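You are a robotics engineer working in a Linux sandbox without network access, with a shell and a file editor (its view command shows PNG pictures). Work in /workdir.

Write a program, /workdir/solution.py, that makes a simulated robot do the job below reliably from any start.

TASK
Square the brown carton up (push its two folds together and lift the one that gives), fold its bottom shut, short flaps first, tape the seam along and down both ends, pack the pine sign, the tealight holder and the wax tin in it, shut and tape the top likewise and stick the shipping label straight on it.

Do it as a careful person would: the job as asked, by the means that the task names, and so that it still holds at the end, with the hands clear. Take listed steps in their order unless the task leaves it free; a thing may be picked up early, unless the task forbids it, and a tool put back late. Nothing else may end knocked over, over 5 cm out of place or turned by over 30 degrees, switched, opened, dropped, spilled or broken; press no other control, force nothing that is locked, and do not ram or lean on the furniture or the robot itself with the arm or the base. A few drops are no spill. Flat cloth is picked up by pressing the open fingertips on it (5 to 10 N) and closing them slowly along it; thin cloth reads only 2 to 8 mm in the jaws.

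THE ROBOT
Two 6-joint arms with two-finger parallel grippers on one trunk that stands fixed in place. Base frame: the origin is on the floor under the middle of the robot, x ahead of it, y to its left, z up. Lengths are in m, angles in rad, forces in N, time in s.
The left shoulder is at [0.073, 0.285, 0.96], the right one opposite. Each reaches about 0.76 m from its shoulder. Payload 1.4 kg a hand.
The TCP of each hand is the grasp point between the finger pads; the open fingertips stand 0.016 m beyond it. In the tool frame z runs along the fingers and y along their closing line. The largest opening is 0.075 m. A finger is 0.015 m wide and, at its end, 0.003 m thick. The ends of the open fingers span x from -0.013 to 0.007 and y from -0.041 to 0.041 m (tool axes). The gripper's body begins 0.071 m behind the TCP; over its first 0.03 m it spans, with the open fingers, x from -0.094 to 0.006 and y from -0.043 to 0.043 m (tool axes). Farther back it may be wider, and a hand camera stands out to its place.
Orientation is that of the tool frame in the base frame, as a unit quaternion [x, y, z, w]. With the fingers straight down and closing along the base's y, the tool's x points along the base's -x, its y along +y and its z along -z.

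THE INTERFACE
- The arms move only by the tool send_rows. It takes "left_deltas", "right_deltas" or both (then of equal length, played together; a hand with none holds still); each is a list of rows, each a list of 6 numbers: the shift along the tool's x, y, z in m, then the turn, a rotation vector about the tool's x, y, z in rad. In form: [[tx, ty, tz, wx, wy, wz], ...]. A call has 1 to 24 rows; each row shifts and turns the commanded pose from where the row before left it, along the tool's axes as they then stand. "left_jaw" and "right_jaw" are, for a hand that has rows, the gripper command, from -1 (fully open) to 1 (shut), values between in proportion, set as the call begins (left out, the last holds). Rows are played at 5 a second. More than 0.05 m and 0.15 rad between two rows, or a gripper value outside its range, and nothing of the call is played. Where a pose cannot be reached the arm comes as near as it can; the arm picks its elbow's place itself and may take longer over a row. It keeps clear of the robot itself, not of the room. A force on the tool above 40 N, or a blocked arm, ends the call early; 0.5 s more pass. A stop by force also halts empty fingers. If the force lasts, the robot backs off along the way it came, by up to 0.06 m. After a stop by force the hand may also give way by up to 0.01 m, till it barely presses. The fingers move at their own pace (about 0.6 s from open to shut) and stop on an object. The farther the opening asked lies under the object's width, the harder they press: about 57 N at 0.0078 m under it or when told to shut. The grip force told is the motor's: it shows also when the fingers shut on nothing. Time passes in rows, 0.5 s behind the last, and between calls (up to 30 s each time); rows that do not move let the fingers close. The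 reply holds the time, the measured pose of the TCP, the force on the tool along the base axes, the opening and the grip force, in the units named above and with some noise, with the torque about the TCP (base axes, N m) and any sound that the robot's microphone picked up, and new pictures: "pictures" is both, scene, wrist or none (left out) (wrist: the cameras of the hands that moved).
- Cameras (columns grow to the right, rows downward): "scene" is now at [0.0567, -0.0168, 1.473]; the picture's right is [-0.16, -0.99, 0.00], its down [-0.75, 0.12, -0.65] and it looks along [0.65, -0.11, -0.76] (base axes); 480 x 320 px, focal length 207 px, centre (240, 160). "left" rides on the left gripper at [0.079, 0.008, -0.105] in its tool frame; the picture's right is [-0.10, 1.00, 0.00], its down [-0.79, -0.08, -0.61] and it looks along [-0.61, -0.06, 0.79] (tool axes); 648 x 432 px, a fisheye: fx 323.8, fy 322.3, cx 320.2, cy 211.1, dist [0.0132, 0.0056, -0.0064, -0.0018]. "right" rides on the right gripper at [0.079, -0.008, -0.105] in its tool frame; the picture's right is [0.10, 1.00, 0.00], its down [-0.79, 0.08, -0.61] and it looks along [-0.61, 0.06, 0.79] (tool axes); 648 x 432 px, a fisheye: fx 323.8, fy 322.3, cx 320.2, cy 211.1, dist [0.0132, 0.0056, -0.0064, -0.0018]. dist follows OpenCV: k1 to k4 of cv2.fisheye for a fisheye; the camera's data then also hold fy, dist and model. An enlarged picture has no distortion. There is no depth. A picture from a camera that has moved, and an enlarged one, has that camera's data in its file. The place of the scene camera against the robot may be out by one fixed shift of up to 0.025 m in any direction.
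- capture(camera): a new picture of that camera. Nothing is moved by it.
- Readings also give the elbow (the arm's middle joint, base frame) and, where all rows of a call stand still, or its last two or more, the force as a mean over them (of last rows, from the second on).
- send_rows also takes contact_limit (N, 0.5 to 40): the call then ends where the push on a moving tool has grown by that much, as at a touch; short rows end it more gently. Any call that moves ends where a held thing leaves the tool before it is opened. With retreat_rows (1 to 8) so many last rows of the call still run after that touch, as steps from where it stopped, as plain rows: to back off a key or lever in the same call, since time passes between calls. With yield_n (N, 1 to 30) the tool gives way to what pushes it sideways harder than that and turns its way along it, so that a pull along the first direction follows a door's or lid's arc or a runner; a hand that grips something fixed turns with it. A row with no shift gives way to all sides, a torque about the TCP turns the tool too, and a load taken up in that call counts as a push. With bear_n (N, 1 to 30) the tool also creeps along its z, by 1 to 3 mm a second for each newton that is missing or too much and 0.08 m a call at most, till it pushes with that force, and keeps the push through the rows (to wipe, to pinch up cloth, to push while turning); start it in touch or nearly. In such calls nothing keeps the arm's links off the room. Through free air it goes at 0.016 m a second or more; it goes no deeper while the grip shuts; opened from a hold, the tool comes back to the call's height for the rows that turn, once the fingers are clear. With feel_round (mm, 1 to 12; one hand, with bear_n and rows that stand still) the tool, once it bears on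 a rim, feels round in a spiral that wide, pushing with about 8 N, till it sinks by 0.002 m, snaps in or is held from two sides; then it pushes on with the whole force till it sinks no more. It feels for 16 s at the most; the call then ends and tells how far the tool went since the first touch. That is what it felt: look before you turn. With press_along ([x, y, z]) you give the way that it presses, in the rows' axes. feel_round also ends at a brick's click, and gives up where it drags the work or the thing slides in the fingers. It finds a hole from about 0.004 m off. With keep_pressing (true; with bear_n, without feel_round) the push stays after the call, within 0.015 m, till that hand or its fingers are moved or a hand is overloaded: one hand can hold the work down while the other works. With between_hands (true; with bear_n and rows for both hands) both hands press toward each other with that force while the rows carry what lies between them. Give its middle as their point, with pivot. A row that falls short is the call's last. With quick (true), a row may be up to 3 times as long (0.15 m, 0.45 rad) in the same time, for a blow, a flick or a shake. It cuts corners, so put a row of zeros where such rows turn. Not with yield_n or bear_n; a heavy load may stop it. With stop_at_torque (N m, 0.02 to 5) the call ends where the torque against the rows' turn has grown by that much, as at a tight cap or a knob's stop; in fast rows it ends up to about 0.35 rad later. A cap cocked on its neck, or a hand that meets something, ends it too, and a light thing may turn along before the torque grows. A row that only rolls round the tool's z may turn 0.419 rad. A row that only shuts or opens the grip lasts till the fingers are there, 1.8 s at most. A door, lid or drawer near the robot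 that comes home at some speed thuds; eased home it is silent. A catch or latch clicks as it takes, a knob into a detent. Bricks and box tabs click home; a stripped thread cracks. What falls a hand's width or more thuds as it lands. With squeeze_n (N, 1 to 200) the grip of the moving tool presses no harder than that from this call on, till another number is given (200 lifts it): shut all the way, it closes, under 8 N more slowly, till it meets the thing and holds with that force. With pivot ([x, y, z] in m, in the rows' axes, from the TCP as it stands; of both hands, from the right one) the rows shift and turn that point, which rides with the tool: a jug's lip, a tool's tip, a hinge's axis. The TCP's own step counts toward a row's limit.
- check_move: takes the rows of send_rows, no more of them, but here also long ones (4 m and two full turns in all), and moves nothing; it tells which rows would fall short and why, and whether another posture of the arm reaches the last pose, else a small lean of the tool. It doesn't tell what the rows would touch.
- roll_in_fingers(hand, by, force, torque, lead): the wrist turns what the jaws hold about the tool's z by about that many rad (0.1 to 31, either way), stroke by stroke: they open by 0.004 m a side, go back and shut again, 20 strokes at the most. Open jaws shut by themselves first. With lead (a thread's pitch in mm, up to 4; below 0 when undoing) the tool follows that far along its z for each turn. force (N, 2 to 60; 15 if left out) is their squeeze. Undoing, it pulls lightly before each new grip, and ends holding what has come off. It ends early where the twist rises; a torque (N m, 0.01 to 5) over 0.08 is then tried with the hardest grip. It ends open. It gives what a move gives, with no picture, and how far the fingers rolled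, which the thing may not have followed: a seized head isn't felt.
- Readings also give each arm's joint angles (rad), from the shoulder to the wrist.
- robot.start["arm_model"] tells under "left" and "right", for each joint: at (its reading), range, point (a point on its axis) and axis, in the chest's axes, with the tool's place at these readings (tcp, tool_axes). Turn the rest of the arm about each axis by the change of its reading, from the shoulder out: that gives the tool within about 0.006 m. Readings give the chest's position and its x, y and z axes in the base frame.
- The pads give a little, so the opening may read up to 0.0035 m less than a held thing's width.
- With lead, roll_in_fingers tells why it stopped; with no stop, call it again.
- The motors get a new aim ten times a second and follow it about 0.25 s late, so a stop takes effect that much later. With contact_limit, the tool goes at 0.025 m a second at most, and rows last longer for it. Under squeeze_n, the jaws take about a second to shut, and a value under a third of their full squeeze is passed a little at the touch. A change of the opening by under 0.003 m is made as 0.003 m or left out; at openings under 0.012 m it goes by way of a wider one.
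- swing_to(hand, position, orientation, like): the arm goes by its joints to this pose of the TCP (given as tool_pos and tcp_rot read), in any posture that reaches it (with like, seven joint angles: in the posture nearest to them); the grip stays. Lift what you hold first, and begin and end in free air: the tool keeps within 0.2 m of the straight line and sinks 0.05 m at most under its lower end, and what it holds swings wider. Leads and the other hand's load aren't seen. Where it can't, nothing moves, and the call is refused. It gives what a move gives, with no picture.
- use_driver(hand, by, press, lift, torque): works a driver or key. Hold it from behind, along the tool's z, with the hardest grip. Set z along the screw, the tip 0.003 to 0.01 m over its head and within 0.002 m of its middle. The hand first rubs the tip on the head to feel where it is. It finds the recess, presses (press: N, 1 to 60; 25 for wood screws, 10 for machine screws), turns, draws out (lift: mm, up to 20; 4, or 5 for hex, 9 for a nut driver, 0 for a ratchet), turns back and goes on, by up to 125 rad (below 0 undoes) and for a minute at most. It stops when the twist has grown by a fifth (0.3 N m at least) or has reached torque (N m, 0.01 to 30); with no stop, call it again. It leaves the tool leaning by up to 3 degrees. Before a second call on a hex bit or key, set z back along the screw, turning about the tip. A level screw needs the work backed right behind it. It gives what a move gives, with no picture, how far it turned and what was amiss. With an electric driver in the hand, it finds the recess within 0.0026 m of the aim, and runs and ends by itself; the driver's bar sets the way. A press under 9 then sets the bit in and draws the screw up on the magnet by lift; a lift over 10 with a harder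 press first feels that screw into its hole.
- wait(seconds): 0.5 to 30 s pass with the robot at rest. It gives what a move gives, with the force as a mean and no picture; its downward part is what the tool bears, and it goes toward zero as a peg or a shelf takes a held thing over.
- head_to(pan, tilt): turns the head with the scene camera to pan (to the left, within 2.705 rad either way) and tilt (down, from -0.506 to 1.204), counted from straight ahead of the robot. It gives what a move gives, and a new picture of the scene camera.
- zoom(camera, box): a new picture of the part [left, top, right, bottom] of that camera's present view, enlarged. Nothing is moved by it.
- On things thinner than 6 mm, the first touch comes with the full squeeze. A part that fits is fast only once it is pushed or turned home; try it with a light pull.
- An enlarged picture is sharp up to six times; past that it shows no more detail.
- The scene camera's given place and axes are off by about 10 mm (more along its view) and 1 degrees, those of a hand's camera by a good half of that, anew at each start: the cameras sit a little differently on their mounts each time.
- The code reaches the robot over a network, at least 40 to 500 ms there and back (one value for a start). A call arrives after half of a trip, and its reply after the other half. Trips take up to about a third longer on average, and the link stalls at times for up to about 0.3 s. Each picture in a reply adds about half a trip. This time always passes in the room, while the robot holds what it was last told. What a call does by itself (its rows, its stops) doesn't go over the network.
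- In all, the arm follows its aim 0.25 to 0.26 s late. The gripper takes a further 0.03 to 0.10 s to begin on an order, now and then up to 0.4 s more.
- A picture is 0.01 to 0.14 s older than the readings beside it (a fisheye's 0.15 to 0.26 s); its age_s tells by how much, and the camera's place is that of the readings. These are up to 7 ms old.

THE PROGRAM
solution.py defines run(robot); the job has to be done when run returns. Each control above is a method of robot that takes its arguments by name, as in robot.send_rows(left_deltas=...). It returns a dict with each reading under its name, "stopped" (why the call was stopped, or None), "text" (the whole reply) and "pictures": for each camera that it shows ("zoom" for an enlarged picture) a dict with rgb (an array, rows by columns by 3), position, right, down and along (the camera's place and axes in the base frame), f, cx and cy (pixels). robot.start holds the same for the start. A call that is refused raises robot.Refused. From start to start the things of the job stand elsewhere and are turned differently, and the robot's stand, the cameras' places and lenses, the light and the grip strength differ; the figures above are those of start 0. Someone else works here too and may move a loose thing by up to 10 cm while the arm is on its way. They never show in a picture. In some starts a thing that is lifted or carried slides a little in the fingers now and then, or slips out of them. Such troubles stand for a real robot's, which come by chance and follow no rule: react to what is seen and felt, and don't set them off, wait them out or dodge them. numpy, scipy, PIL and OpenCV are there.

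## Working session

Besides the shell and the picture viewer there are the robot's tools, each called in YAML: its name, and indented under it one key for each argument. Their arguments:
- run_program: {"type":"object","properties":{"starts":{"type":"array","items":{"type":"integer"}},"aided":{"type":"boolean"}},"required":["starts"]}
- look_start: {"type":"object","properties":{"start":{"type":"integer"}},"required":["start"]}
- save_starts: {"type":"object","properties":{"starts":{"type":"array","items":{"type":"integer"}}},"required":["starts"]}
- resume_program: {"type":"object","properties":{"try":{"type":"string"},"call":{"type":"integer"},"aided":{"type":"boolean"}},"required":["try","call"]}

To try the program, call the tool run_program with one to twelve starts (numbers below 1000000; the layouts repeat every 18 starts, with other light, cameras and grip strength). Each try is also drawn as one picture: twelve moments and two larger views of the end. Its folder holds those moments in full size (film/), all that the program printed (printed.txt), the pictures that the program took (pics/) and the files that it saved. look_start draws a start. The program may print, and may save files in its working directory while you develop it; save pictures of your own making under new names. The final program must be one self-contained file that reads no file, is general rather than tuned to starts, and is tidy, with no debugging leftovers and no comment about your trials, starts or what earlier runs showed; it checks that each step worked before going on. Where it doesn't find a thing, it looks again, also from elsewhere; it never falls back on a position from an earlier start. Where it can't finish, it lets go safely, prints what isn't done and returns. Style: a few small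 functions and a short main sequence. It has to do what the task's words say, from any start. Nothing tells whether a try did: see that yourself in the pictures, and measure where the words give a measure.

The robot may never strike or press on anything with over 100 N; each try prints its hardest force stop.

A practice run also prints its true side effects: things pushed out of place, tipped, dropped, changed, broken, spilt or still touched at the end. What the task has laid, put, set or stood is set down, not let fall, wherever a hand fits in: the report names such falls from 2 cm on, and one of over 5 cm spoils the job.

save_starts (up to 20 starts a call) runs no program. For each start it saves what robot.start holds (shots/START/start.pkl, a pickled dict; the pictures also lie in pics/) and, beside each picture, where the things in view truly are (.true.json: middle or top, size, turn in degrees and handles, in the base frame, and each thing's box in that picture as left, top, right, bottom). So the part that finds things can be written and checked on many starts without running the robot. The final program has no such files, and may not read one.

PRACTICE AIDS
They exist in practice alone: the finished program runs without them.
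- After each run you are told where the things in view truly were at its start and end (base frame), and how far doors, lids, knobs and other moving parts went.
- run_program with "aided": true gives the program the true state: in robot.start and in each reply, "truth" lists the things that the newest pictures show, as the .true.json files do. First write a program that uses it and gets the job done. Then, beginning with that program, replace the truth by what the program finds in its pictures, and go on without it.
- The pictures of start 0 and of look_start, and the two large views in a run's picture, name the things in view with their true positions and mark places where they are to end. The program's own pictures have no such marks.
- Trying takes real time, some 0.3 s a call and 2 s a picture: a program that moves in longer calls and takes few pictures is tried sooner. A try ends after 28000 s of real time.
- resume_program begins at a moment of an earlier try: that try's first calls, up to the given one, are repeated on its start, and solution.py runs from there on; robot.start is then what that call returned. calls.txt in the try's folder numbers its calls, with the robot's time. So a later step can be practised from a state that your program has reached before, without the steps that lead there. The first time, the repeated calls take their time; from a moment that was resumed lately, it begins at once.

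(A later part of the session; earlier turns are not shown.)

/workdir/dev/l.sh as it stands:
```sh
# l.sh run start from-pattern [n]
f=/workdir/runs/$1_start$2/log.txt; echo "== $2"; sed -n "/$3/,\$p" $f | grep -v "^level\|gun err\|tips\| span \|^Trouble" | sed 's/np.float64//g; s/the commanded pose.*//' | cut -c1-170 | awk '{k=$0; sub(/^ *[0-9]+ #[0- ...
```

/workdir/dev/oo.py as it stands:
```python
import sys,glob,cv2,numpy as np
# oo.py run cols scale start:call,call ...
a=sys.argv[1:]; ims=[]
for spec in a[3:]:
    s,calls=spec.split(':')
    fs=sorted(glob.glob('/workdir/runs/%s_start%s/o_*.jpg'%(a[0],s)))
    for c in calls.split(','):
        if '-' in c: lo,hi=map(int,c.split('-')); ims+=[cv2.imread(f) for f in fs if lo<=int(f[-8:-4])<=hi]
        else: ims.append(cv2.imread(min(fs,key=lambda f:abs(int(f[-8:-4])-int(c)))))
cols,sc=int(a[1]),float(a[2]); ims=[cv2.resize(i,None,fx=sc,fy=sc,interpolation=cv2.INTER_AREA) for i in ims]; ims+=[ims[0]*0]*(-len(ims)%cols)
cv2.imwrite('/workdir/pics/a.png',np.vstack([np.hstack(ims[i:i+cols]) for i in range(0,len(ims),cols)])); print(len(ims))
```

run_program:
  starts: [310,311,312,313,314,315,316,320,321,322,323,309]
  aided: true

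```text
start 310: the program ran to its end; ended at 1035 s after 525 calls; force stops 0; side effects: none; picture: runs/217_start310/film.png
truly, at the start (base frame, m): pine sign middle [0.517, -0.491, 0.764], turned -33.0 degrees; brown carton inside top [0.453, -0.12, 0.818], turned -94.0 degrees; tealight holder middle [0.49, -0.618, 0.775], turned -39.0 degrees; wax tin middle [0.409, -0.562, 0.769], turned -35.0 degrees; shipping label middle [0.588, 0.34, 0.83], turned -95.0 degrees; brown carton left bottom flap middle [0.415, -0.087, 0.748], turned to 0.0 degrees (shut 90.0, open 0.0); brown carton front bottom flap middle [0.409, -0.117, 0.742], turned to 0.0 degrees (shut 90.0, open 0.0); brown carton left wall middle [0.499, -0.093, 0.748], turned to 2.0 degrees (shut 90.0, open 0.0); brown carton back bottom flap middle [0.399, -0.266, 0.751], turned to 0.0 degrees (shut 90.0, open 0.0); red work board middle [0.477, -0.548, 0.747], turned -35.0 degrees; red tape gun middle [0.504, 0.207, 0.784], turned -5.0 degrees; brown carton left top flap middle [0.584, -0.099, 0.748], turned to 0.0 degrees (shut 90.0, open 0.0); brown carton back wall middle [0.487, -0.272, 0.751], turned to 178.0 degrees (shut 90.0, open 0.0); black work board middle [0.516, 0.274, 0.747], turned -95.0 degrees
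truly, at the end (base frame, m): brown carton middle [0.521, -0.071, 0.793], turned -91.0 degrees; pine sign middle [0.496, -0.235, 0.765], turned -3.0 degrees; tealight holder middle [0.49, -0.618, 0.775], turned -39.0 degrees; wax tin middle [0.409, -0.562, 0.769], turned -35.0 degrees; shipping label middle [0.588, 0.34, 0.83], turned -95.0 degrees; brown carton back top flap middle [0.368, -0.073, 0.881], turned to 1.1 degrees (shut 90.0, open 0.0); brown carton back wall middle [0.367, -0.073, 0.792], turned to 92.5 degrees (shut 90.0, open 0.0); brown carton right top flap middle [0.442, -0.196, 0.873], turned to -26.3 degrees (shut 90.0, open 0.0); brown carton right wall middle [0.441, -0.179, 0.792], turned to 87.5 degrees (shut 90.0, open 0.0); brown carton left top flap middle [0.446, 0.051, 0.874], turned to -25.9 degrees (shut 90.0, open 0.0); brown carton back bottom flap middle [0.406, -0.074, 0.742], turned to 90.0 degrees (shut 90.0, open 0.0); red tape gun middle [0.422, 0.408, 0.784], turned -77.0 degrees; brown carton front top flap middle [0.522, -0.071, 0.881], turned to -1.4 degrees (shut 90.0, open 0.0); brown carton left wall middle [0.447, 0.035, 0.792], turned to 87.5 degrees (shut 90.0, open 0.0); brown carton left bottom flap middle [0.447, -0.003, 0.746], turned to 90.1 degrees (shut 90.0, open 0.0); brown carton front bottom flap middle [0.483, -0.07, 0.742], turned to 89.9 degrees (shut 90.0, open 0.0)
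truly, parts that move: brown carton left bottom flap turns from 90 (shut) to 0 (open) degrees: 0 at the start, -43.2 to 172 on the way, 90.1 at the end; brown carton front bottom flap turns from 90 (shut) to 0 (open) degrees: 0 at the start, -0.7 to 90.4 on the way, 89.9 at the end; brown carton left wall turns from 90 (shut) to 0 (open) degrees: 2 at the start, 2 to 135 on the way, 87.5 at the end; brown carton back bottom flap turns from 90 (shut) to 0 (open) degrees: 0 at the start, -11.4 to 90.4 on the way, 90 at the end; brown carton left top flap turns from 90 (shut) to 0 (open) degrees: 0 at the start, -68.6 to 1.6 on the way, -25.9 at the end; brown carton back wall turns from 90 (shut) to 0 (open) degrees: 178 at the start, 45 to 178 on the way, 92.5 at the end; brown carton front top flap turns from 90 (shut) to 0 (open) degrees: 0 at the start, -1.8 to 4.2 on the way, -1.4 at the end; brown carton back top flap turns from 90 (shut) to 0 (open) degrees: 0 at the start, -0.5 to 2.5 on the way, 1.1 at the end
#335 T seal>run_strip: the tape does not take hold
#480 T pack>stow_good>approach>travel>play>play: the arm was stopped: stopped in row 16 (right hand): the held thing left the tool; the commanded pose is now t
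#502 T pack>pick_good>good: the pine sign is not found
#523 T pack>pick_good>good: the pine sign is not found
FAILED step 9 #524

start 311: the program ran to its end; ended at 1464 s after 697 calls; force stops 0; side effects: none; picture: runs/217_start311/film.png
truly, at the start (base frame, m): pine sign middle [0.377, -0.387, 0.764], turned 84.0 degrees; brown carton inside top [0.402, 0.066, 0.818], turned -104.0 degrees; tealight holder middle [0.502, -0.354, 0.775], turned 78.0 degrees; wax tin middle [0.489, -0.451, 0.769], turned 82.0 degrees; shipping label middle [0.571, 0.445, 0.83], turned -85.0 degrees; brown carton left bottom flap middle [0.369, 0.105, 0.748], turned to 0.0 degrees (shut 90.0, open 0.0); brown carton front bottom flap middle [0.359, 0.077, 0.742], turned to 0.0 degrees (shut 90.0, open 0.0); brown carton back bottom flap middle [0.323, -0.069, 0.751], turned to 0.0 degrees (shut 90.0, open 0.0); brown carton left wall middle [0.452, 0.085, 0.748], turned to 2.0 degrees (shut 90.0, open 0.0); brown carton back wall middle [0.41, -0.09, 0.751], turned to 178.0 degrees (shut 90.0, open 0.0); brown carton left top flap middle [0.535, 0.065, 0.748], turned to 0.0 degrees (shut 90.0, open 0.0); brown carton back top flap middle [0.496, -0.111, 0.751], turned to 0.0 degrees (shut 90.0, open 0.0); brown carton front top flap middle [0.531, 0.035, 0.742], turned to 0.0 degrees (shut 90.0, open 0.0); red tape gun middle [0.511, 0.3, 0.784], turned 5.0 degrees; black work board middle [0.512, 0.368, 0.747], turned -85.0 degrees; red work board middle [0.446, -0.396, 0.747], turned 82.0 degrees
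truly, at the end (base frame, m): brown carton middle [0.455, 0.021, 0.792], turned -100.0 degrees; shipping label middle [0.348, 0.02, 0.845], turned 169.0 degrees; red work board middle [0.446, -0.396, 0.747], turned 82.0 degrees; black work board middle [0.511, 0.368, 0.747], turned -85.0 degrees; red tape gun middle [0.509, 0.297, 0.784], turned 6.0 degrees; brown carton left wall middle [0.397, 0.137, 0.792], turned to 87.7 degrees (shut 90.0, open 0.0)
truly, parts that move: brown carton left bottom flap turns from 90 (shut) to 0 (open) degrees: 0 at the start, -44.2 to 172 on the way, 89.7 at the end; brown carton front bottom flap turns from 90 (shut) to 0 (open) degrees: 0 at the start, 0 to 90.5 on the way, 90 at the end; brown carton back bottom flap turns from 90 (shut) to 0 (open) degrees: 0 at the start, -13.8 to 90.5 on the way, 90 at the end; brown carton left wall turns from 90 (shut) to 0 (open) degrees: 2 at the start, 2 to 135 on the way, 87.7 at the end; brown carton back wall turns from 90 (shut) to 0 (open) degrees: 178 at the start, 45 to 178 on the way, 92.3 at the end; brown carton left top flap turns from 90 (shut) to 0 (open) degrees: 0 at the start, -69 to 169.6 on the way, 92.2 at the end; brown carton back top flap turns from 90 (shut) to 0 (open) degrees: 0 at the start, 0 to 90.5 on the way, 90.2 at the end; brown carton front top flap turns from 90 (shut) to 0 (open) degrees: 0 at the start, -2 to 90.4 on the way, 90.4 at the end
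DONE to step 16 #696

start 312: the program ran to its end; ended at 1230 s after 643 calls; force stops 0; side effects: order carton back is still touched; order carton left is still touched; picture: runs/217_start312/film.png
truly, at the start (base frame, m): pine sign middle [0.513, -0.523, 0.764], turned -168.0 degrees; brown carton inside top [0.466, 0.028, 0.818], turned -107.0 degrees; tealight holder middle [0.442, -0.414, 0.775], turned -174.0 degrees; wax tin middle [0.538, -0.396, 0.769], turned -170.0 degrees; shipping label middle [0.646, 0.452, 0.83], turned -87.0 degrees; brown carton left bottom flap middle [0.436, 0.069, 0.748], turned to 0.0 degrees (shut 90.0, open 0.0); brown carton front bottom flap middle [0.424, 0.041, 0.742], turned to 0.0 degrees (shut 90.0, open 0.0); brown carton back bottom flap middle [0.38, -0.102, 0.751], turned to 0.0 degrees (shut 90.0, open 0.0); brown carton left wall middle [0.518, 0.044, 0.748], turned to 2.0 degrees (shut 90.0, open 0.0); brown carton back wall middle [0.464, -0.128, 0.751], turned to 178.0 degrees (shut 90.0, open 0.0); brown carton left top flap middle [0.599, 0.019, 0.748], turned to 0.0 degrees (shut 90.0, open 0.0); brown carton front top flap middle [0.594, -0.011, 0.742], turned to 0.0 degrees (shut 90.0, open 0.0); brown carton back top flap middle [0.549, -0.154, 0.751], turned to 0.0 degrees (shut 90.0, open 0.0); red tape gun middle [0.582, 0.309, 0.784], turned 3.0 degrees; black work board middle [0.585, 0.377, 0.747], turned -87.0 degrees
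truly, at the end (base frame, m): brown carton middle [0.604, 0.025, 0.792], turned -147.0 degrees; pine sign middle [0.58, 0.062, 0.757], turned -149.0 degrees; brown carton inside top [0.562, 0.09, 0.748], turned -147.0 degrees; tealight holder middle [0.539, 0.124, 0.764], turned -147.0 degrees; wax tin middle [0.571, 0.063, 0.78], turned -164.0 degrees; shipping label middle [0.646, 0.452, 0.83], turned -87.0 degrees; brown carton back wall middle [0.521, 0.155, 0.792], turned to 90.0 degrees (shut 90.0, open 0.0); brown carton left wall middle [0.652, 0.147, 0.792], turned to 90.0 degrees (shut 90.0, open 0.0); brown carton left top flap middle [0.62, 0.127, 0.838], turned to 91.6 degrees (shut 90.0, open 0.0); brown carton left bottom flap middle [0.62, 0.127, 0.745], turned to 89.7 degrees (shut 90.0, open 0.0); brown carton back top flap middle [0.542, 0.122, 0.843], turned to 90.1 degrees (shut 90.0, open 0.0); brown carton back bottom flap middle [0.542, 0.122, 0.742], turned to 90.0 degrees (shut 90.0, open 0.0); brown carton front top flap middle [0.583, 0.057, 0.843], turned to 90.1 degrees (shut 90.0, open 0.0); brown carton front bottom flap middle [0.583, 0.057, 0.742], turned to 90.0 degrees (shut 90.0, open 0.0); brown carton right top flap middle [0.504, 0.053, 0.834], turned to 97.3 degrees (shut 90.0, open 0.0); black work board middle [0.585, 0.377, 0.747], turned -87.0 degrees
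truly, parts that move: brown carton left bottom flap turns from 90 (shut) to 0 (open) degrees: 0 at the start, -43.7 to 169.7 on the way, 89.7 at the end; brown carton front bottom flap turns from 90 (shut) to 0 (open) degrees: 0 at the start, -1.5 to 90.8 on the way, 90 at the end; brown carton back bottom flap turns from 90 (shut) to 0 (open) degrees: 0 at the start, -10 to 90.8 on the way, 90 at the end; brown carton left wall turns from 90 (shut) to 0 (open) degrees: 2 at the start, 2 to 135 on the way, 90 at the end; brown carton back wall turns from 90 (shut) to 0 (open) degrees: 178 at the start, 45 to 178 on the way, 90 at the end; brown carton left top flap turns from 90 (shut) to 0 (open) degrees: 0 at the start, -69.4 to 170.6 on the way, 91.6 at the end; brown carton front top flap turns from 90 (shut) to 0 (open) degrees: 0 at the start, -6.4 to 90.5 on the way, 90.1 at the end; brown carton back top flap turns from 90 (shut) to 0 (open) degrees: 0 at the start, -4.9 to 90.7 on the way, 90.1 at the end
#553 T seal>travel>play>play: the arm was stopped: stopped in row 1 (left hand): the held thing left the tool; the commanded pose is now the
#615 T seal>run_strip>carton>find_carton: the carton is not found
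#641 T seal>slide>shift>approach>carton_place>carton>find_carton: the carton is not found
FAILED step 13 #642

start 313: the program ran to its end; ended at 1314 s after 719 calls; force stops 0; side effects: none; picture: runs/217_start313/film.png
truly, at the start (base frame, m): pine sign middle [0.495, -0.566, 0.764], turned 175.0 degrees; brown carton inside top [0.409, -0.025, 0.818], turned -86.0 degrees; tealight holder middle [0.461, -0.44, 0.775], turned 169.0 degrees; wax tin middle [0.558, -0.453, 0.769], turned 173.0 degrees; shipping label middle [0.563, 0.333, 0.83], turned -93.0 degrees; brown carton left bottom flap middle [0.367, 0.003, 0.748], turned to 0.0 degrees (shut 90.0, open 0.0); brown carton front bottom flap middle [0.365, -0.028, 0.742], turned to 0.0 degrees (shut 90.0, open 0.0); brown carton left wall middle [0.452, 0.008, 0.748], turned to 2.0 degrees (shut 90.0, open 0.0); brown carton back bottom flap middle [0.375, -0.177, 0.751], turned to 0.0 degrees (shut 90.0, open 0.0); brown carton right bottom flap middle [0.381, -0.207, 0.744], turned to -0.0 degrees (shut 90.0, open 0.0); brown carton left top flap middle [0.537, 0.014, 0.748], turned to 0.0 degrees (shut 90.0, open 0.0); brown carton back wall middle [0.464, -0.171, 0.751], turned to 178.0 degrees (shut 90.0, open 0.0); red tape gun middle [0.484, 0.197, 0.784], turned -3.0 degrees; brown carton front top flap middle [0.543, -0.016, 0.742], turned to 0.0 degrees (shut 90.0, open 0.0); red work board middle [0.504, -0.496, 0.747], turned 173.0 degrees; brown carton back top flap middle [0.553, -0.166, 0.751], turned to 0.0 degrees (shut 90.0, open 0.0)
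truly, at the end (base frame, m): brown carton middle [0.478, -0.034, 0.792], turned -99.0 degrees; shipping label middle [0.371, -0.036, 0.845], turned 170.0 degrees; red work board middle [0.504, -0.496, 0.747], turned 173.0 degrees; black work board middle [0.494, 0.264, 0.747], turned -93.0 degrees; brown carton right wall middle [0.386, -0.13, 0.792], turned to 88.4 degrees (shut 90.0, open 0.0)
truly, parts that move: brown carton left bottom flap turns from 90 (shut) to 0 (open) degrees: 0 at the start, -43.9 to 153.7 on the way, 89.7 at the end; brown carton front bottom flap turns from 90 (shut) to 0 (open) degrees: 0 at the start, -1.5 to 90.4 on the way, 90 at the end; brown carton left wall turns from 90 (shut) to 0 (open) degrees: 2 at the start, 2 to 135 on the way, 88.4 at the end; brown carton back bottom flap turns from 90 (shut) to 0 (open) degrees: 0 at the start, -11.9 to 90.5 on the way, 90 at the end; brown carton right bottom flap turns from 90 (shut) to 0 (open) degrees: -0 at the start, -43.8 to 172 on the way, 89.7 at the end; brown carton left top flap turns from 90 (shut) to 0 (open) degrees: 0 at the start, -68.7 to 171.6 on the way, 93 at the end; brown carton back wall turns from 90 (shut) to 0 (open) degrees: 178 at the start, 45 to 178 on the way, 91.6 at the end; brown carton front top flap turns from 90 (shut) to 0 (open) degrees: 0 at the start, -5.2 to 90.5 on the way, 90.5 at the end
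#550 T seal>run_strip>go>roll>play>play: the arm was stopped: stopped in row 9 (left hand): the arm was blocked; the commanded pose is now the measured
DONE to step 16 #718

start 314: the program ran to its end; ended at 1222 s after 631 calls; force stops 0; side effects: none; picture: runs/217_start314/film.png
truly, at the start (base frame, m): pine sign middle [0.448, -0.312, 0.764], turned 33.0 degrees; brown carton inside top [0.312, 0.089, 0.818], turned -88.0 degrees; tealight holder middle [0.552, -0.39, 0.775], turned 27.0 degrees; wax tin middle [0.467, -0.44, 0.769], turned 31.0 degrees; shipping label middle [0.481, 0.473, 0.83], turned -90.0 degrees; brown carton left bottom flap middle [0.271, 0.118, 0.748], turned to 0.0 degrees (shut 90.0, open 0.0); brown carton front bottom flap middle [0.268, 0.088, 0.742], turned to 0.0 degrees (shut 90.0, open 0.0); brown carton left wall middle [0.356, 0.121, 0.748], turned to 2.0 degrees (shut 90.0, open 0.0); brown carton back bottom flap middle [0.274, -0.062, 0.751], turned to 0.0 degrees (shut 90.0, open 0.0); brown carton back wall middle [0.363, -0.059, 0.751], turned to 178.0 degrees (shut 90.0, open 0.0); red work board middle [0.483, -0.373, 0.747], turned 31.0 degrees; brown carton left top flap middle [0.441, 0.124, 0.748], turned to 0.0 degrees (shut 90.0, open 0.0); brown carton right bottom flap middle [0.279, -0.092, 0.744], turned to -0.0 degrees (shut 90.0, open 0.0); brown carton front top flap middle [0.446, 0.094, 0.742], turned to 0.0 degrees (shut 90.0, open 0.0); brown carton right wall middle [0.364, -0.089, 0.744], turned to 2.0 degrees (shut 90.0, open 0.0); brown carton back top flap middle [0.451, -0.055, 0.751], turned to 0.0 degrees (shut 90.0, open 0.0)
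truly, at the end (base frame, m): brown carton middle [0.456, 0.009, 0.792], turned -99.0 degrees; shipping label middle [0.355, 0.024, 0.845], turned 170.0 degrees; black work board middle [0.416, 0.402, 0.747], turned -90.0 degrees; red tape gun middle [0.411, 0.334, 0.784], turned -1.0 degrees; red work board middle [0.485, -0.377, 0.747], turned 30.0 degrees; brown carton left wall middle [0.398, 0.129, 0.792], turned to 91.7 degrees (shut 90.0, open 0.0)
truly, parts that move: brown carton left bottom flap turns from 90 (shut) to 0 (open) degrees: 0 at the start, -44.7 to 172 on the way, 89.7 at the end; brown carton front bottom flap turns from 90 (shut) to 0 (open) degrees: 0 at the start, -2.7 to 90.6 on the way, 90.1 at the end; brown carton left wall turns from 90 (shut) to 0 (open) degrees: 2 at the start, 2 to 135 on the way, 91.7 at the end; brown carton back bottom flap turns from 90 (shut) to 0 (open) degrees: 0 at the start, -6.1 to 90.5 on the way, 90 at the end; brown carton back wall turns from 90 (shut) to 0 (open) degrees: 178 at the start, 45 to 178 on the way, 88.3 at the end; brown carton left top flap turns from 90 (shut) to 0 (open) degrees: 0 at the start, -69.6 to 172 on the way, 93 at the end; brown carton right bottom flap turns from 90 (shut) to 0 (open) degrees: -0 at the start, -44 to 172 on the way, 89.7 at the end; brown carton front top flap turns from 90 (shut) to 0 (open) degrees: 0 at the start, -1.8 to 90.6 on the way, 90.6 at the end
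DONE to step 16 #630

start 315: the program ran to its end; ended at 1529 s after 696 calls; force stops 0; side effects: none; picture: runs/217_start315/film.png
truly, at the start (base frame, m): pine sign middle [0.41, -0.355, 0.764], turned 16.0 degrees; brown carton inside top [0.332, -0.01, 0.818], turned -88.0 degrees; tealight holder middle [0.489, -0.459, 0.775], turned 10.0 degrees; wax tin middle [0.394, -0.484, 0.769], turned 14.0 degrees; shipping label middle [0.566, 0.392, 0.83], turned -89.0 degrees; brown carton left bottom flap middle [0.29, 0.019, 0.748], turned to 0.0 degrees (shut 90.0, open 0.0); brown carton front bottom flap middle [0.288, -0.012, 0.742], turned to 0.0 degrees (shut 90.0, open 0.0); brown carton left wall middle [0.375, 0.022, 0.748], turned to 2.0 degrees (shut 90.0, open 0.0); brown carton left top flap middle [0.46, 0.024, 0.748], turned to 0.0 degrees (shut 90.0, open 0.0); brown carton front top flap middle [0.465, -0.006, 0.742], turned to 0.0 degrees (shut 90.0, open 0.0); brown carton back bottom flap middle [0.293, -0.161, 0.751], turned to 0.0 degrees (shut 90.0, open 0.0); brown carton back wall middle [0.381, -0.158, 0.751], turned to 178.0 degrees (shut 90.0, open 0.0); red work board middle [0.428, -0.423, 0.747], turned 14.0 degrees; brown carton right bottom flap middle [0.297, -0.191, 0.744], turned to -0.0 degrees (shut 90.0, open 0.0); brown carton right wall middle [0.382, -0.189, 0.744], turned to 2.0 degrees (shut 90.0, open 0.0); brown carton back top flap middle [0.47, -0.155, 0.751], turned to 0.0 degrees (shut 90.0, open 0.0)
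truly, at the end (base frame, m): brown carton middle [0.462, -0.013, 0.792], turned -118.0 degrees; shipping label middle [0.369, 0.029, 0.845], turned 152.0 degrees; red work board middle [0.428, -0.423, 0.747], turned 14.0 degrees; black work board middle [0.502, 0.319, 0.747], turned -89.0 degrees; red tape gun middle [0.494, 0.248, 0.784], turned 1.0 degrees
truly, parts that move: brown carton left bottom flap turns from 90 (shut) to 0 (open) degrees: 0 at the start, -44.4 to 172 on the way, 89.7 at the end; brown carton front bottom flap turns from 90 (shut) to 0 (open) degrees: 0 at the start, 0 to 90.5 on the way, 90 at the end; brown carton left wall turns from 90 (shut) to 0 (open) degrees: 2 at the start, 2 to 135 on the way, 88.3 at the end; brown carton left top flap turns from 90 (shut) to 0 (open) degrees: 0 at the start, -68.7 to 172 on the way, 93.9 at the end; brown carton front top flap turns from 90 (shut) to 0 (open) degrees: 0 at the start, -5.1 to 90.7 on the way, 90.5 at the end; brown carton back bottom flap turns from 90 (shut) to 0 (open) degrees: 0 at the start, -14 to 90.6 on the way, 90 at the end; brown carton back wall turns from 90 (shut) to 0 (open) degrees: 178 at the start, 45 to 178 on the way, 91.7 at the end; brown carton right bottom flap turns from 90 (shut) to 0 (open) degrees: -0 at the start, -43.1 to 172 on the way, 89.7 at the end
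#613 T move_gun>put_gun>set_down>play>play: the arm was stopped: stopped in row 6 (left hand): the held thing left the tool; the commanded pose is now the
DONE to step 16 #695

start 316: the program ran to its end; ended at 1299 s after 668 calls; force stops 0; side effects: none; picture: runs/217_start316/film.png
truly, at the start (base frame, m): pine sign middle [0.325, -0.37, 0.764], turned 123.0 degrees; brown carton inside top [0.357, 0.189, 0.818], turned -96.0 degrees; tealight holder middle [0.402, -0.265, 0.775], turned 117.0 degrees; wax tin middle [0.452, -0.349, 0.769], turned 121.0 degrees; shipping label middle [0.493, 0.548, 0.83], turned -93.0 degrees; brown carton left bottom flap middle [0.32, 0.223, 0.748], turned to 0.0 degrees (shut 90.0, open 0.0); brown carton front bottom flap middle [0.313, 0.194, 0.742], turned to 0.0 degrees (shut 90.0, open 0.0); brown carton left wall middle [0.405, 0.214, 0.748], turned to 2.0 degrees (shut 90.0, open 0.0); brown carton right bottom flap middle [0.298, 0.014, 0.744], turned to -0.0 degrees (shut 90.0, open 0.0); brown carton back bottom flap middle [0.297, 0.044, 0.751], turned to 0.0 degrees (shut 90.0, open 0.0); brown carton left top flap middle [0.489, 0.205, 0.748], turned to 0.0 degrees (shut 90.0, open 0.0); brown carton back wall middle [0.386, 0.035, 0.751], turned to 178.0 degrees (shut 90.0, open 0.0); brown carton front top flap middle [0.49, 0.175, 0.742], turned to 0.0 degrees (shut 90.0, open 0.0); red tape gun middle [0.415, 0.412, 0.784], turned -3.0 degrees; brown carton back top flap middle [0.474, 0.026, 0.751], turned to 0.0 degrees (shut 90.0, open 0.0); red work board middle [0.385, -0.334, 0.747], turned 121.0 degrees
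truly, at the end (base frame, m): brown carton middle [0.459, 0.019, 0.792], turned -99.0 degrees; shipping label middle [0.356, 0.032, 0.845], turned 171.0 degrees; red tape gun middle [0.417, 0.413, 0.784], turned -3.0 degrees; black work board middle [0.425, 0.48, 0.747], turned -93.0 degrees; red work board middle [0.385, -0.334, 0.747], turned 121.0 degrees; brown carton left wall middle [0.4, 0.139, 0.792], turned to 92.0 degrees (shut 90.0, open 0.0)
truly, parts that move: brown carton left bottom flap turns from 90 (shut) to 0 (open) degrees: 0 at the start, -44.5 to 172 on the way, 89.7 at the end; brown carton front bottom flap turns from 90 (shut) to 0 (open) degrees: 0 at the start, -0.2 to 90.5 on the way, 90 at the end; brown carton left wall turns from 90 (shut) to 0 (open) degrees: 2 at the start, 2 to 135 on the way, 92 at the end; brown carton right bottom flap turns from 90 (shut) to 0 (open) degrees: -0 at the start, -44 to 172 on the way, 89.7 at the end; brown carton back bottom flap turns from 90 (shut) to 0 (open) degrees: 0 at the start, -5.7 to 90.5 on the way, 90 at the end; brown carton left top flap turns from 90 (shut) to 0 (open) degrees: 0 at the start, -69.4 to 155.4 on the way, 91.3 at the end; brown carton back wall turns from 90 (shut) to 0 (open) degrees: 178 at the start, 45 to 178 on the way, 88 at the end; brown carton front top flap turns from 90 (shut) to 0 (open) degrees: 0 at the start, -1.9 to 90.5 on the way, 90.4 at the end
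DONE to step 16 #667

start 320: the program ran to its end; ended at 1283 s after 677 calls; force stops 0; side effects: none; picture: runs/217_start320/film.png
truly, at the start (base frame, m): brown carton middle [0.33, -0.005, 0.742], turned -90.0 degrees; pine sign middle [0.267, -0.421, 0.764], turned 57.0 degrees; brown carton inside top [0.285, -0.005, 0.818], turned -90.0 degrees; tealight holder middle [0.394, -0.45, 0.775], turned 51.0 degrees; wax tin middle [0.337, -0.53, 0.769], turned 55.0 degrees; shipping label middle [0.405, 0.357, 0.83], turned -90.0 degrees; label feeder middle [0.431, 0.357, 0.792], turned -90.0 degrees; brown carton back wall middle [0.33, -0.155, 0.751], turned to 178.0 degrees (shut 90.0, open 0.0); black work board middle [0.34, 0.285, 0.747], turned -90.0 degrees; red tape gun middle [0.333, 0.217, 0.784], turned 0.0 degrees; brown carton back bottom flap middle [0.241, -0.155, 0.751], turned to 0.0 degrees (shut 90.0, open 0.0); brown carton back top flap middle [0.419, -0.155, 0.751], turned to 0.0 degrees (shut 90.0, open 0.0); red work board middle [0.324, -0.462, 0.747], turned 55.0 degrees; brown carton front bottom flap middle [0.241, -0.005, 0.742], turned to 0.0 degrees (shut 90.0, open 0.0); brown carton front top flap middle [0.419, -0.005, 0.742], turned to 0.0 degrees (shut 90.0, open 0.0); brown carton left wall middle [0.33, 0.025, 0.748], turned to 2.0 degrees (shut 90.0, open 0.0)
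truly, at the end (base frame, m): brown carton middle [0.427, -0.059, 0.792], turned -123.0 degrees; shipping label middle [0.341, 0.003, 0.845], turned 146.0 degrees; red work board middle [0.324, -0.462, 0.747], turned 55.0 degrees; label feeder middle [0.431, 0.357, 0.792], turned -90.0 degrees; black work board middle [0.34, 0.285, 0.747], turned -90.0 degrees; red tape gun middle [0.335, 0.218, 0.784], turned 1.0 degrees; brown carton right wall middle [0.306, -0.104, 0.792], turned to 92.2 degrees (shut 90.0, open 0.0)
truly, parts that move: brown carton back wall turns from 90 (shut) to 0 (open) degrees: 178 at the start, 45 to 178 on the way, 87.8 at the end; brown carton back bottom flap turns from 90 (shut) to 0 (open) degrees: 0 at the start, -6.3 to 90.3 on the way, 90 at the end; brown carton back top flap turns from 90 (shut) to 0 (open) degrees: 0 at the start, -1.3 to 90.5 on the way, 90.3 at the end; brown carton front bottom flap turns from 90 (shut) to 0 (open) degrees: 0 at the start, -1.5 to 90.5 on the way, 90 at the end; brown carton front top flap turns from 90 (shut) to 0 (open) degrees: 0 at the start, -2.5 to 90.5 on the way, 90.5 at the end; brown carton left wall turns from 90 (shut) to 0 (open) degrees: 2 at the start, 2 to 135 on the way, 92.2 at the end; brown carton left top flap turns from 90 (shut) to 0 (open) degrees: 0 at the start, -69.9 to 172 on the way, 93.2 at the end; brown carton left bottom flap turns from 90 (shut) to 0 (open) degrees: 0 at the start, -44.2 to 167.6 on the way, 89.7 at the end
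#275 T seal>run_strip: the tape does not take hold
DONE to step 16 #676

start 321: the program ran to its end; ended at 1212 s after 664 calls; force stops 0; side effects: none; picture: runs/217_start321/film.png
truly, at the start (base frame, m): brown carton middle [0.305, -0.014, 0.742], turned -92.0 degrees; pine sign middle [0.345, -0.432, 0.764], turned 2.0 degrees; brown carton inside top [0.26, -0.012, 0.818], turned -92.0 degrees; tealight holder middle [0.395, -0.552, 0.775], turned -4.0 degrees; wax tin middle [0.297, -0.551, 0.769], turned 0.0 degrees; shipping label middle [0.42, 0.341, 0.83], turned -89.0 degrees; label feeder middle [0.446, 0.342, 0.792], turned -89.0 degrees; black work board middle [0.356, 0.268, 0.747], turned -89.0 degrees; brown carton right wall middle [0.298, -0.194, 0.744], turned to 2.0 degrees (shut 90.0, open 0.0); brown carton back wall middle [0.299, -0.164, 0.751], turned to 178.0 degrees (shut 90.0, open 0.0); red tape gun middle [0.351, 0.2, 0.784], turned 1.0 degrees; brown carton back top flap middle [0.388, -0.167, 0.751], turned to 0.0 degrees (shut 90.0, open 0.0); brown carton right bottom flap middle [0.213, -0.191, 0.744], turned to -0.0 degrees (shut 90.0, open 0.0); brown carton back bottom flap middle [0.211, -0.16, 0.751], turned to 0.0 degrees (shut 90.0, open 0.0); red work board middle [0.345, -0.502, 0.747], turned 0.0 degrees; carton leaflet middle [0.574, -0.141, 0.873], turned -92.0 degrees
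truly, at the end (base frame, m): brown carton middle [0.403, -0.06, 0.792], turned -122.0 degrees; shipping label middle [0.312, -0.006, 0.845], turned 146.0 degrees; red work board middle [0.345, -0.502, 0.747], turned 0.0 degrees; label feeder middle [0.446, 0.342, 0.792], turned -89.0 degrees; black work board middle [0.356, 0.268, 0.747], turned -89.0 degrees; red tape gun middle [0.368, 0.197, 0.784], turned 1.0 degrees; brown carton right wall middle [0.282, -0.107, 0.792], turned to 91.8 degrees (shut 90.0, open 0.0)
truly, parts that move: brown carton right wall turns from 90 (shut) to 0 (open) degrees: 2 at the start, 2 to 135 on the way, 91.8 at the end; brown carton back wall turns from 90 (shut) to 0 (open) degrees: 178 at the start, 45 to 178 on the way, 88.2 at the end; brown carton back top flap turns from 90 (shut) to 0 (open) degrees: 0 at the start, -1 to 90.6 on the way, 90.1 at the end; brown carton right bottom flap turns from 90 (shut) to 0 (open) degrees: -0 at the start, -45.1 to 172 on the way, 89.7 at the end; brown carton back bottom flap turns from 90 (shut) to 0 (open) degrees: 0 at the start, -7.5 to 90.5 on the way, 90 at the end; brown carton front top flap turns from 90 (shut) to 0 (open) degrees: 0 at the start, -3 to 90.6 on the way, 90.6 at the end; brown carton left top flap turns from 90 (shut) to 0 (open) degrees: 0 at the start, -70 to 172 on the way, 93.1 at the end; brown carton left wall turns from 90 (shut) to 0 (open) degrees: 2 at the start, 2 to 135 on the way, 91.8 at the end
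DONE to step 16 #663

start 322: the program ran to its end; ended at 1378 s after 706 calls; force stops 0; side effects: none; picture: runs/217_start322/film.png
truly, at the start (base frame, m): pine sign middle [0.4, -0.382, 0.764], turned 99.0 degrees; brown carton inside top [0.244, 0.075, 0.818], turned -77.0 degrees; tealight holder middle [0.513, -0.317, 0.775], turned 93.0 degrees; wax tin middle [0.525, -0.414, 0.769], turned 97.0 degrees; shipping label middle [0.441, 0.447, 0.83], turned -85.0 degrees; brown carton left wall middle [0.28, 0.115, 0.748], turned to 2.0 degrees (shut 90.0, open 0.0); brown carton left bottom flap middle [0.197, 0.095, 0.748], turned to 0.0 degrees (shut 90.0, open 0.0); brown carton back wall middle [0.322, -0.06, 0.751], turned to 178.0 degrees (shut 90.0, open 0.0); brown carton front bottom flap middle [0.201, 0.065, 0.742], turned to 0.0 degrees (shut 90.0, open 0.0); brown carton back bottom flap middle [0.235, -0.081, 0.751], turned to 0.0 degrees (shut 90.0, open 0.0); brown carton left top flap middle [0.363, 0.134, 0.748], turned to 0.0 degrees (shut 90.0, open 0.0); brown carton back top flap middle [0.408, -0.04, 0.751], turned to 0.0 degrees (shut 90.0, open 0.0); brown carton front top flap middle [0.373, 0.106, 0.742], turned to 0.0 degrees (shut 90.0, open 0.0); carton leaflet middle [0.578, -0.021, 0.873], turned -90.0 degrees; red tape gun middle [0.382, 0.302, 0.784], turned 5.0 degrees; red work board middle [0.469, -0.373, 0.747], turned 97.0 degrees
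truly, at the end (base frame, m): brown carton middle [0.408, -0.006, 0.792], turned -119.0 degrees; shipping label middle [0.311, 0.033, 0.845], turned 150.0 degrees; black work board middle [0.382, 0.37, 0.747], turned -85.0 degrees; red tape gun middle [0.382, 0.3, 0.784], turned 4.0 degrees; red work board middle [0.469, -0.373, 0.747], turned 97.0 degrees
truly, parts that move: brown carton left wall turns from 90 (shut) to 0 (open) degrees: 2 at the start, 2 to 135 on the way, 90.8 at the end; brown carton left bottom flap turns from 90 (shut) to 0 (open) degrees: 0 at the start, -43.9 to 172 on the way, 89.7 at the end; brown carton back wall turns from 90 (shut) to 0 (open) degrees: 178 at the start, 45 to 178 on the way, 89.2 at the end; brown carton front bottom flap turns from 90 (shut) to 0 (open) degrees: 0 at the start, 0 to 90.6 on the way, 90 at the end; brown carton back bottom flap turns from 90 (shut) to 0 (open) degrees: 0 at the start, -9.3 to 90.7 on the way, 90 at the end; brown carton left top flap turns from 90 (shut) to 0 (open) degrees: 0 at the start, -69.6 to 172 on the way, 94.2 at the end; brown carton back top flap turns from 90 (shut) to 0 (open) degrees: 0 at the start, -1.9 to 90.7 on the way, 90.1 at the end; brown carton front top flap turns from 90 (shut) to 0 (open) degrees: 0 at the start, -1.9 to 90.7 on the way, 90.7 at the end
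DONE to step 16 #705

start 323: the program ran to its end; ended at 1281 s after 689 calls; force stops 0; side effects: none; picture: runs/217_start323/film.png
truly, at the start (base frame, m): pine sign middle [0.493, -0.445, 0.764], turned -91.0 degrees; brown carton inside top [0.297, 0.006, 0.818], turned -79.0 degrees; tealight holder middle [0.371, -0.49, 0.775], turned -97.0 degrees; wax tin middle [0.376, -0.392, 0.769], turned -93.0 degrees; shipping label middle [0.464, 0.365, 0.83], turned -91.0 degrees; brown carton left bottom flap middle [0.252, 0.028, 0.748], turned to 0.0 degrees (shut 90.0, open 0.0); brown carton front bottom flap middle [0.254, -0.002, 0.742], turned to 0.0 degrees (shut 90.0, open 0.0); brown carton left wall middle [0.335, 0.045, 0.748], turned to 2.0 degrees (shut 90.0, open 0.0); brown carton left top flap middle [0.418, 0.061, 0.748], turned to 0.0 degrees (shut 90.0, open 0.0); brown carton front top flap middle [0.428, 0.032, 0.742], turned to 0.0 degrees (shut 90.0, open 0.0); brown carton back bottom flap middle [0.283, -0.149, 0.751], turned to 0.0 degrees (shut 90.0, open 0.0); brown carton back wall middle [0.37, -0.132, 0.751], turned to 178.0 degrees (shut 90.0, open 0.0); brown carton right bottom flap middle [0.292, -0.178, 0.744], turned to -0.0 degrees (shut 90.0, open 0.0); red tape gun middle [0.39, 0.226, 0.784], turned -1.0 degrees; brown carton right wall middle [0.376, -0.162, 0.744], turned to 2.0 degrees (shut 90.0, open 0.0); brown carton back top flap middle [0.457, -0.115, 0.751], turned to 0.0 degrees (shut 90.0, open 0.0)
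truly, at the end (base frame, m): brown carton middle [0.455, -0.01, 0.792], turned -99.0 degrees; shipping label middle [0.349, -0.005, 0.845], turned 170.0 degrees; red work board middle [0.424, -0.442, 0.747], turned -93.0 degrees; black work board middle [0.398, 0.294, 0.747], turned -91.0 degrees; label feeder middle [0.49, 0.364, 0.792], turned -91.0 degrees; red tape gun middle [0.389, 0.225, 0.784], turned -1.0 degrees
truly, parts that move: brown carton left bottom flap turns from 90 (shut) to 0 (open) degrees: 0 at the start, -44.1 to 172 on the way, 89.7 at the end; brown carton front bottom flap turns from 90 (shut) to 0 (open) degrees: 0 at the start, 0 to 90.5 on the way, 90 at the end; brown carton left wall turns from 90 (shut) to 0 (open) degrees: 2 at the start, 2 to 135 on the way, 88 at the end; brown carton left top flap turns from 90 (shut) to 0 (open) degrees: 0 at the start, -69.1 to 170.4 on the way, 91.6 at the end; brown carton front top flap turns from 90 (shut) to 0 (open) degrees: 0 at the start, -4.5 to 90.4 on the way, 90.4 at the end; brown carton back bottom flap turns from 90 (shut) to 0 (open) degrees: 0 at the start, -10.3 to 90.5 on the way, 90 at the end; brown carton back wall turns from 90 (shut) to 0 (open) degrees: 178 at the start, 45 to 178 on the way, 91.9 at the end; brown carton right bottom flap turns from 90 (shut) to 0 (open) degrees: -0 at the start, -44.2 to 172 on the way, 89.7 at the end
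#375 T pack>pick_good>play>play: the arm was stopped: out of reach
#397 T pack>pick_good>play>play: the arm was stopped: out of reach
DONE to step 16 #688

start 309: the program ran to its end; ended at 1285 s after 706 calls; force stops 0; side effects: none; picture: runs/217_start309/film.png
truly, at the start (base frame, m): pine sign middle [0.528, -0.335, 0.764], turned -68.0 degrees; brown carton inside top [0.348, 0.069, 0.818], turned -96.0 degrees; tealight holder middle [0.433, -0.423, 0.775], turned -74.0 degrees; wax tin middle [0.399, -0.331, 0.769], turned -70.0 degrees; shipping label middle [0.569, 0.494, 0.83], turned -93.0 degrees; brown carton left bottom flap middle [0.311, 0.103, 0.748], turned to 0.0 degrees (shut 90.0, open 0.0); brown carton front bottom flap middle [0.304, 0.073, 0.742], turned to 0.0 degrees (shut 90.0, open 0.0); brown carton left wall middle [0.396, 0.095, 0.748], turned to 2.0 degrees (shut 90.0, open 0.0); brown carton back bottom flap middle [0.289, -0.076, 0.751], turned to 0.0 degrees (shut 90.0, open 0.0); brown carton left top flap middle [0.48, 0.086, 0.748], turned to 0.0 degrees (shut 90.0, open 0.0); brown carton back wall middle [0.378, -0.085, 0.751], turned to 178.0 degrees (shut 90.0, open 0.0); brown carton front top flap middle [0.481, 0.056, 0.742], turned to 0.0 degrees (shut 90.0, open 0.0); brown carton right bottom flap middle [0.29, -0.106, 0.744], turned to -0.0 degrees (shut 90.0, open 0.0); brown carton right wall middle [0.375, -0.115, 0.744], turned to 2.0 degrees (shut 90.0, open 0.0); red work board middle [0.463, -0.359, 0.747], turned -70.0 degrees; brown carton back top flap middle [0.466, -0.093, 0.751], turned to 0.0 degrees (shut 90.0, open 0.0)
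truly, at the end (base frame, m): brown carton middle [0.455, 0.025, 0.792], turned -100.0 degrees; shipping label middle [0.35, 0.034, 0.845], turned 170.0 degrees; red work board middle [0.463, -0.359, 0.747], turned -70.0 degrees; black work board middle [0.501, 0.426, 0.747], turned -93.0 degrees
truly, parts that move: brown carton left bottom flap turns from 90 (shut) to 0 (open) degrees: 0 at the start, -44.1 to 172 on the way, 89.7 at the end; brown carton front bottom flap turns from 90 (shut) to 0 (open) degrees: 0 at the start, 0 to 90.5 on the way, 90 at the end; brown carton left wall turns from 90 (shut) to 0 (open) degrees: 2 at the start, 2 to 135 on the way, 87.9 at the end; brown carton back bottom flap turns from 90 (shut) to 0 (open) degrees: 0 at the start, -8.9 to 90.5 on the way, 90 at the end; brown carton left top flap turns from 90 (shut) to 0 (open) degrees: 0 at the start, -69.6 to 172 on the way, 92.1 at the end; brown carton back wall turns from 90 (shut) to 0 (open) degrees: 178 at the start, 45 to 178 on the way, 92.1 at the end; brown carton front top flap turns from 90 (shut) to 0 (open) degrees: 0 at the start, -2.5 to 90.4 on the way, 90.4 at the end; brown carton right bottom flap turns from 90 (shut) to 0 (open) degrees: -0 at the start, -44.2 to 172 on the way, 89.7 at the end
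#284 T seal>run_strip: the tape does not take hold
#638 T put_label>peel_label: more than the label is between the fingers
DONE to step 16 #705
```

```bash
cd /workdir && sh dev/l.sh 217 312 "STEP 13" 75; sh dev/l.sh 217 310 "STEP 9" 30
```

```text
== 312
 985 #498 STEP 13 shutting and taping the top
 985 #499 > shut_long_flaps
 985 #500 > tow
1010 #511 BOX 3 (0.405 0.024) y-28 a90[ 3 -3 93 99]
1015 #516 BOX 3 (0.404 0.027) y-28 a90[ 3 -3 94 96]
1015 #516 > crease_long_flap
1035 #526 BOX 3 (0.402 0.025) y-33 a90[48  8 94 97]
1035 #526 > crease_long_flap
1049 #534 BOX 3 (0.401 0.025) y-33 a90[48 47 95 96]
1067 #544 BOX 3 (0.401 0.025) y-33 a90[89 92 90 90] TRUE 3 (0.400 0.023) y-33 a90[91 90 95 98]
1067 #544 > pick_gun
1074 #548 pick held up 2
1079 #552 BOX 3 (0.401 0.025) y-33 a90[89 92 90 90] TRUE 3 (0.400 0.023) y-33 a90[91 90 95 98]
#553 T seal>travel>play>play: the arm was stopped: stopped in row 1 (left hand): the held thing left the tool; 
1081 #554 > let_go
     #555 REACH left [0.446 0.535 0.94 ] [ 0.8  0.9  0.7  1.6 -0.3 -1.1] [-0.09]
1092 #563 BOX 3 (0.402 0.025) y-33 a90[55 53 91 91] ?
1092 #565 BOX 3 (0.401 0.025) y-33 a90[57 53 93 93] ?
1092 #565 > shut_long_flaps
1092 #566 BOX 3 (0.401 0.025) y-33 a90[57 53 95 95] ?
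1112 #577 BOX 3 (0.402 0.024) y-33 a90[83 86 90 90] TRUE 3 (0.401 0.023) y-33 a90[85 84 92 98]
1112 #577 > pick_gun
1120 #581 pick held up 4
1124 #585 BOX 3 (0.402 0.024) y-33 a90[83 86 90 90] TRUE 3 (0.401 0.023) y-33 a90[85 84 92 98]
1131 #588 held gun off [-1. -5. -0.] [-2. -1.  2.] true [-1. -0. -1.]
1131 #588 > tack
     #590 heard: rip
     #591 heard: rip
     #592 heard: rip
     #593 heard: snap
1145 #595 BOX 3 (0.402 0.025) y-33 a90[88 93 90 90] TRUE 3 (0.401 0.023) y-33 a90[90 90 92 98]
1145 #596 BOX 3 (0.402 0.025) y-33 a90[90 90 90 90] TRUE 3 (0.401 0.023) y-33 a90[90 90 92 98]
1159 #601 held gun off [-5.  2.  1.] [ 1.  1. -1.] true [-4.  3.  1.]
1159 #601 > run_strip
     #604 heard: rip
1184 #614 BOX 3 (0.434 0.025) y-39 a90[90 90 90 90] TRUE 3 (0.573 0.115) y-55 a90[90 90 92 98] Q 0.84 -0.06 0.46
1184 #615 BOX 3 (0.521 0.080) y-56 a90[90 90 90 90] TRUE 3 (0.573 0.115) y-55 a90[90 90 92 98] Q 0.78 0.08 0.71
#615 T seal>run_strip>carton>find_carton: the carton is not found
1184 #616 > let_go
     #618 heard: snap
1199 #622 down 22 held up 2 F(1 1 0)
1200 #623 down 11 held up 6 F(0 0 1)
1202 #624 down 2 held up 10 F(1 1 2)
1212 #633 BOX 3 (0.574 0.116) y-56 a90[90 90 90 90] ?
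1212 #636 > shift
{'left': (50, 58, 90), 'right': (44, 70, -90)} [-0.227, 0.012]
     #638 REACH left [0.644 0.216 0.81 ] [ 0.1  1.5  0.2  1.7 -0.7 -1.6] [-0.42]
1225 #640 BOX 3 (0.559 0.101) y-49 a90[90 90 90 90] TRUE 3 (0.562 0.090) y-57 a90[90 90 92 97] Q 0.33 0.06 0.71
1225 #641 BOX 3 (0.561 0.101) y-50 a90[90 90 90 90] TRUE 3 (0.562 0.090) y-57 a90[90 90 92 97] Q 0.37 0.07 0.73
#641 T seal>slide>shift>approach>carton_place>carton>find_carton: the carton is not found
FAILED step 13 #642
== 310
 957 #466 STEP 9 packing the pine sign
 957 #466 > pick_good
 973 #478 > stow_good
 973 #479 BOX 3 (0.444 -0.078) y-0 a90[  6  -4 -25 -25]
     #480 heard: thud
#480 T pack>stow_good>approach>travel>play>play: the arm was stopped: stopped in row 16 (right hand): the held thing left the tool; 
 978 #481 > let_go
     #482 REACH left [0.218 0.504 1.035] [0.9 0.1 1.5 1.6 0.  0.1] [-0.04]
     #483 REACH right [ 0.482 -0.257  1.033] [ 0.1  0.7  0.7  1.6  0.2 -0.4] [-0.05]
 989 #490 BOX 3 (0.443 -0.078) y0 a90[  6  -3 -24 -22] ?
 989 #491 > pick_good
#502 T pack>pick_good>good: the pine sign is not found
1003 #503 > let_go
     #505 REACH right [ 0.222 -0.12   1.029] [0.8 0.1 1.5 1.6 0.  0.1] [-0.05]
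1015 #512 > pick_good
#523 T pack>pick_good>good: the pine sign is not found
FAILED step 9 #524
```

```bash
cd /workdir && awk '$1>=595 && $1<=614' runs/217_start312/defl.txt | cut -c1-120; sed -n 596,615p runs/217_start312/calls.txt | tr '\n' ';'; grep -h "gauge" runs/217_start312/log.txt; python3 dev/oo.py 217 3 1 312:588,596,601,614,615,641 
```

```text
597 travel right 101 0.33 0.0 9.6 [-0.03  0.17 -0.    0.23 -0.12 -0.11]
598 travel right 116 0.35 0.0 4.6 [-0.03  0.15  0.05  0.24 -0.12 -0.14]
599 seal right 140 0.40 14.0 6.1 [-0.08  0.12  0.12  0.21 -0.2  -0.15]
602 roll left 34 0.14 0.0 1.6 [-0.01 -0.01 -0.   -0.12  0.02 -0.  ]
603 roll left 47 0.13 0.0 9.5 [-0.01 -0.02 -0.05 -0.06  0.03  0.02]
605 roll left 53 0.14 5.0 11.1 [ 0.01 -0.05 -0.05 -0.04  0.02  0.01]
606 roll left 57 0.15 5.0 10.9 [ 0.01 -0.05 -0.05 -0.05  0.01 -0.  ]
607 roll left 63 0.18 1.0 9.8 [ 0.01 -0.05 -0.05 -0.07 -0.01 -0.03]
608 roll left 53 0.19 0.0 9.5 [ 0.01 -0.05 -0.   -0.13 -0.02 -0.03]
611 roll left 42 0.15 7.0 10.5 [ 0.03  0.01 -0.04 -0.1   0.02  0.01]
612 roll left 37 0.16 7.0 10.7 [ 0.03  0.01 -0.05 -0.09  0.03  0.03]
613 run_strip right 99 0.36 0.0 9.0 [-0.02  0.08  0.08  0.21 -0.17 -0.08]
596 1146.2 s zoom;597 1151.9 s send_rows;598 1153.5 s send_rows;599 1156.4 s send_rows;600 1158.7 s send_rows;601 1158.9 s zoom;602 1161.6 s send_rows;603 1163.5 s send_rows;604 1165.2 s send_rows;605 1167.1 s send_rows;606 1168.8 s send_rows;607 1170.3 s send_rows;608 1172.2 s send_rows;609 1173.8 s send_rows;610 1176.1 s send_rows;611 1178.2 s send_rows;612 1180.3 s send_rows;613 1183.8 s send_rows;614 1184.1 s zoom;615 1184.4 s zoom;gauge 24 0.9 [[-0.6, -0.9, 0.3, 2.0, 1.8, 1.1], [-0.2, -0.4, 0.2, 1.3, 0.2, 0.8]] [[16.0, -13.0, 0.0], [11.0, -10.0, 8.0]]
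6
```

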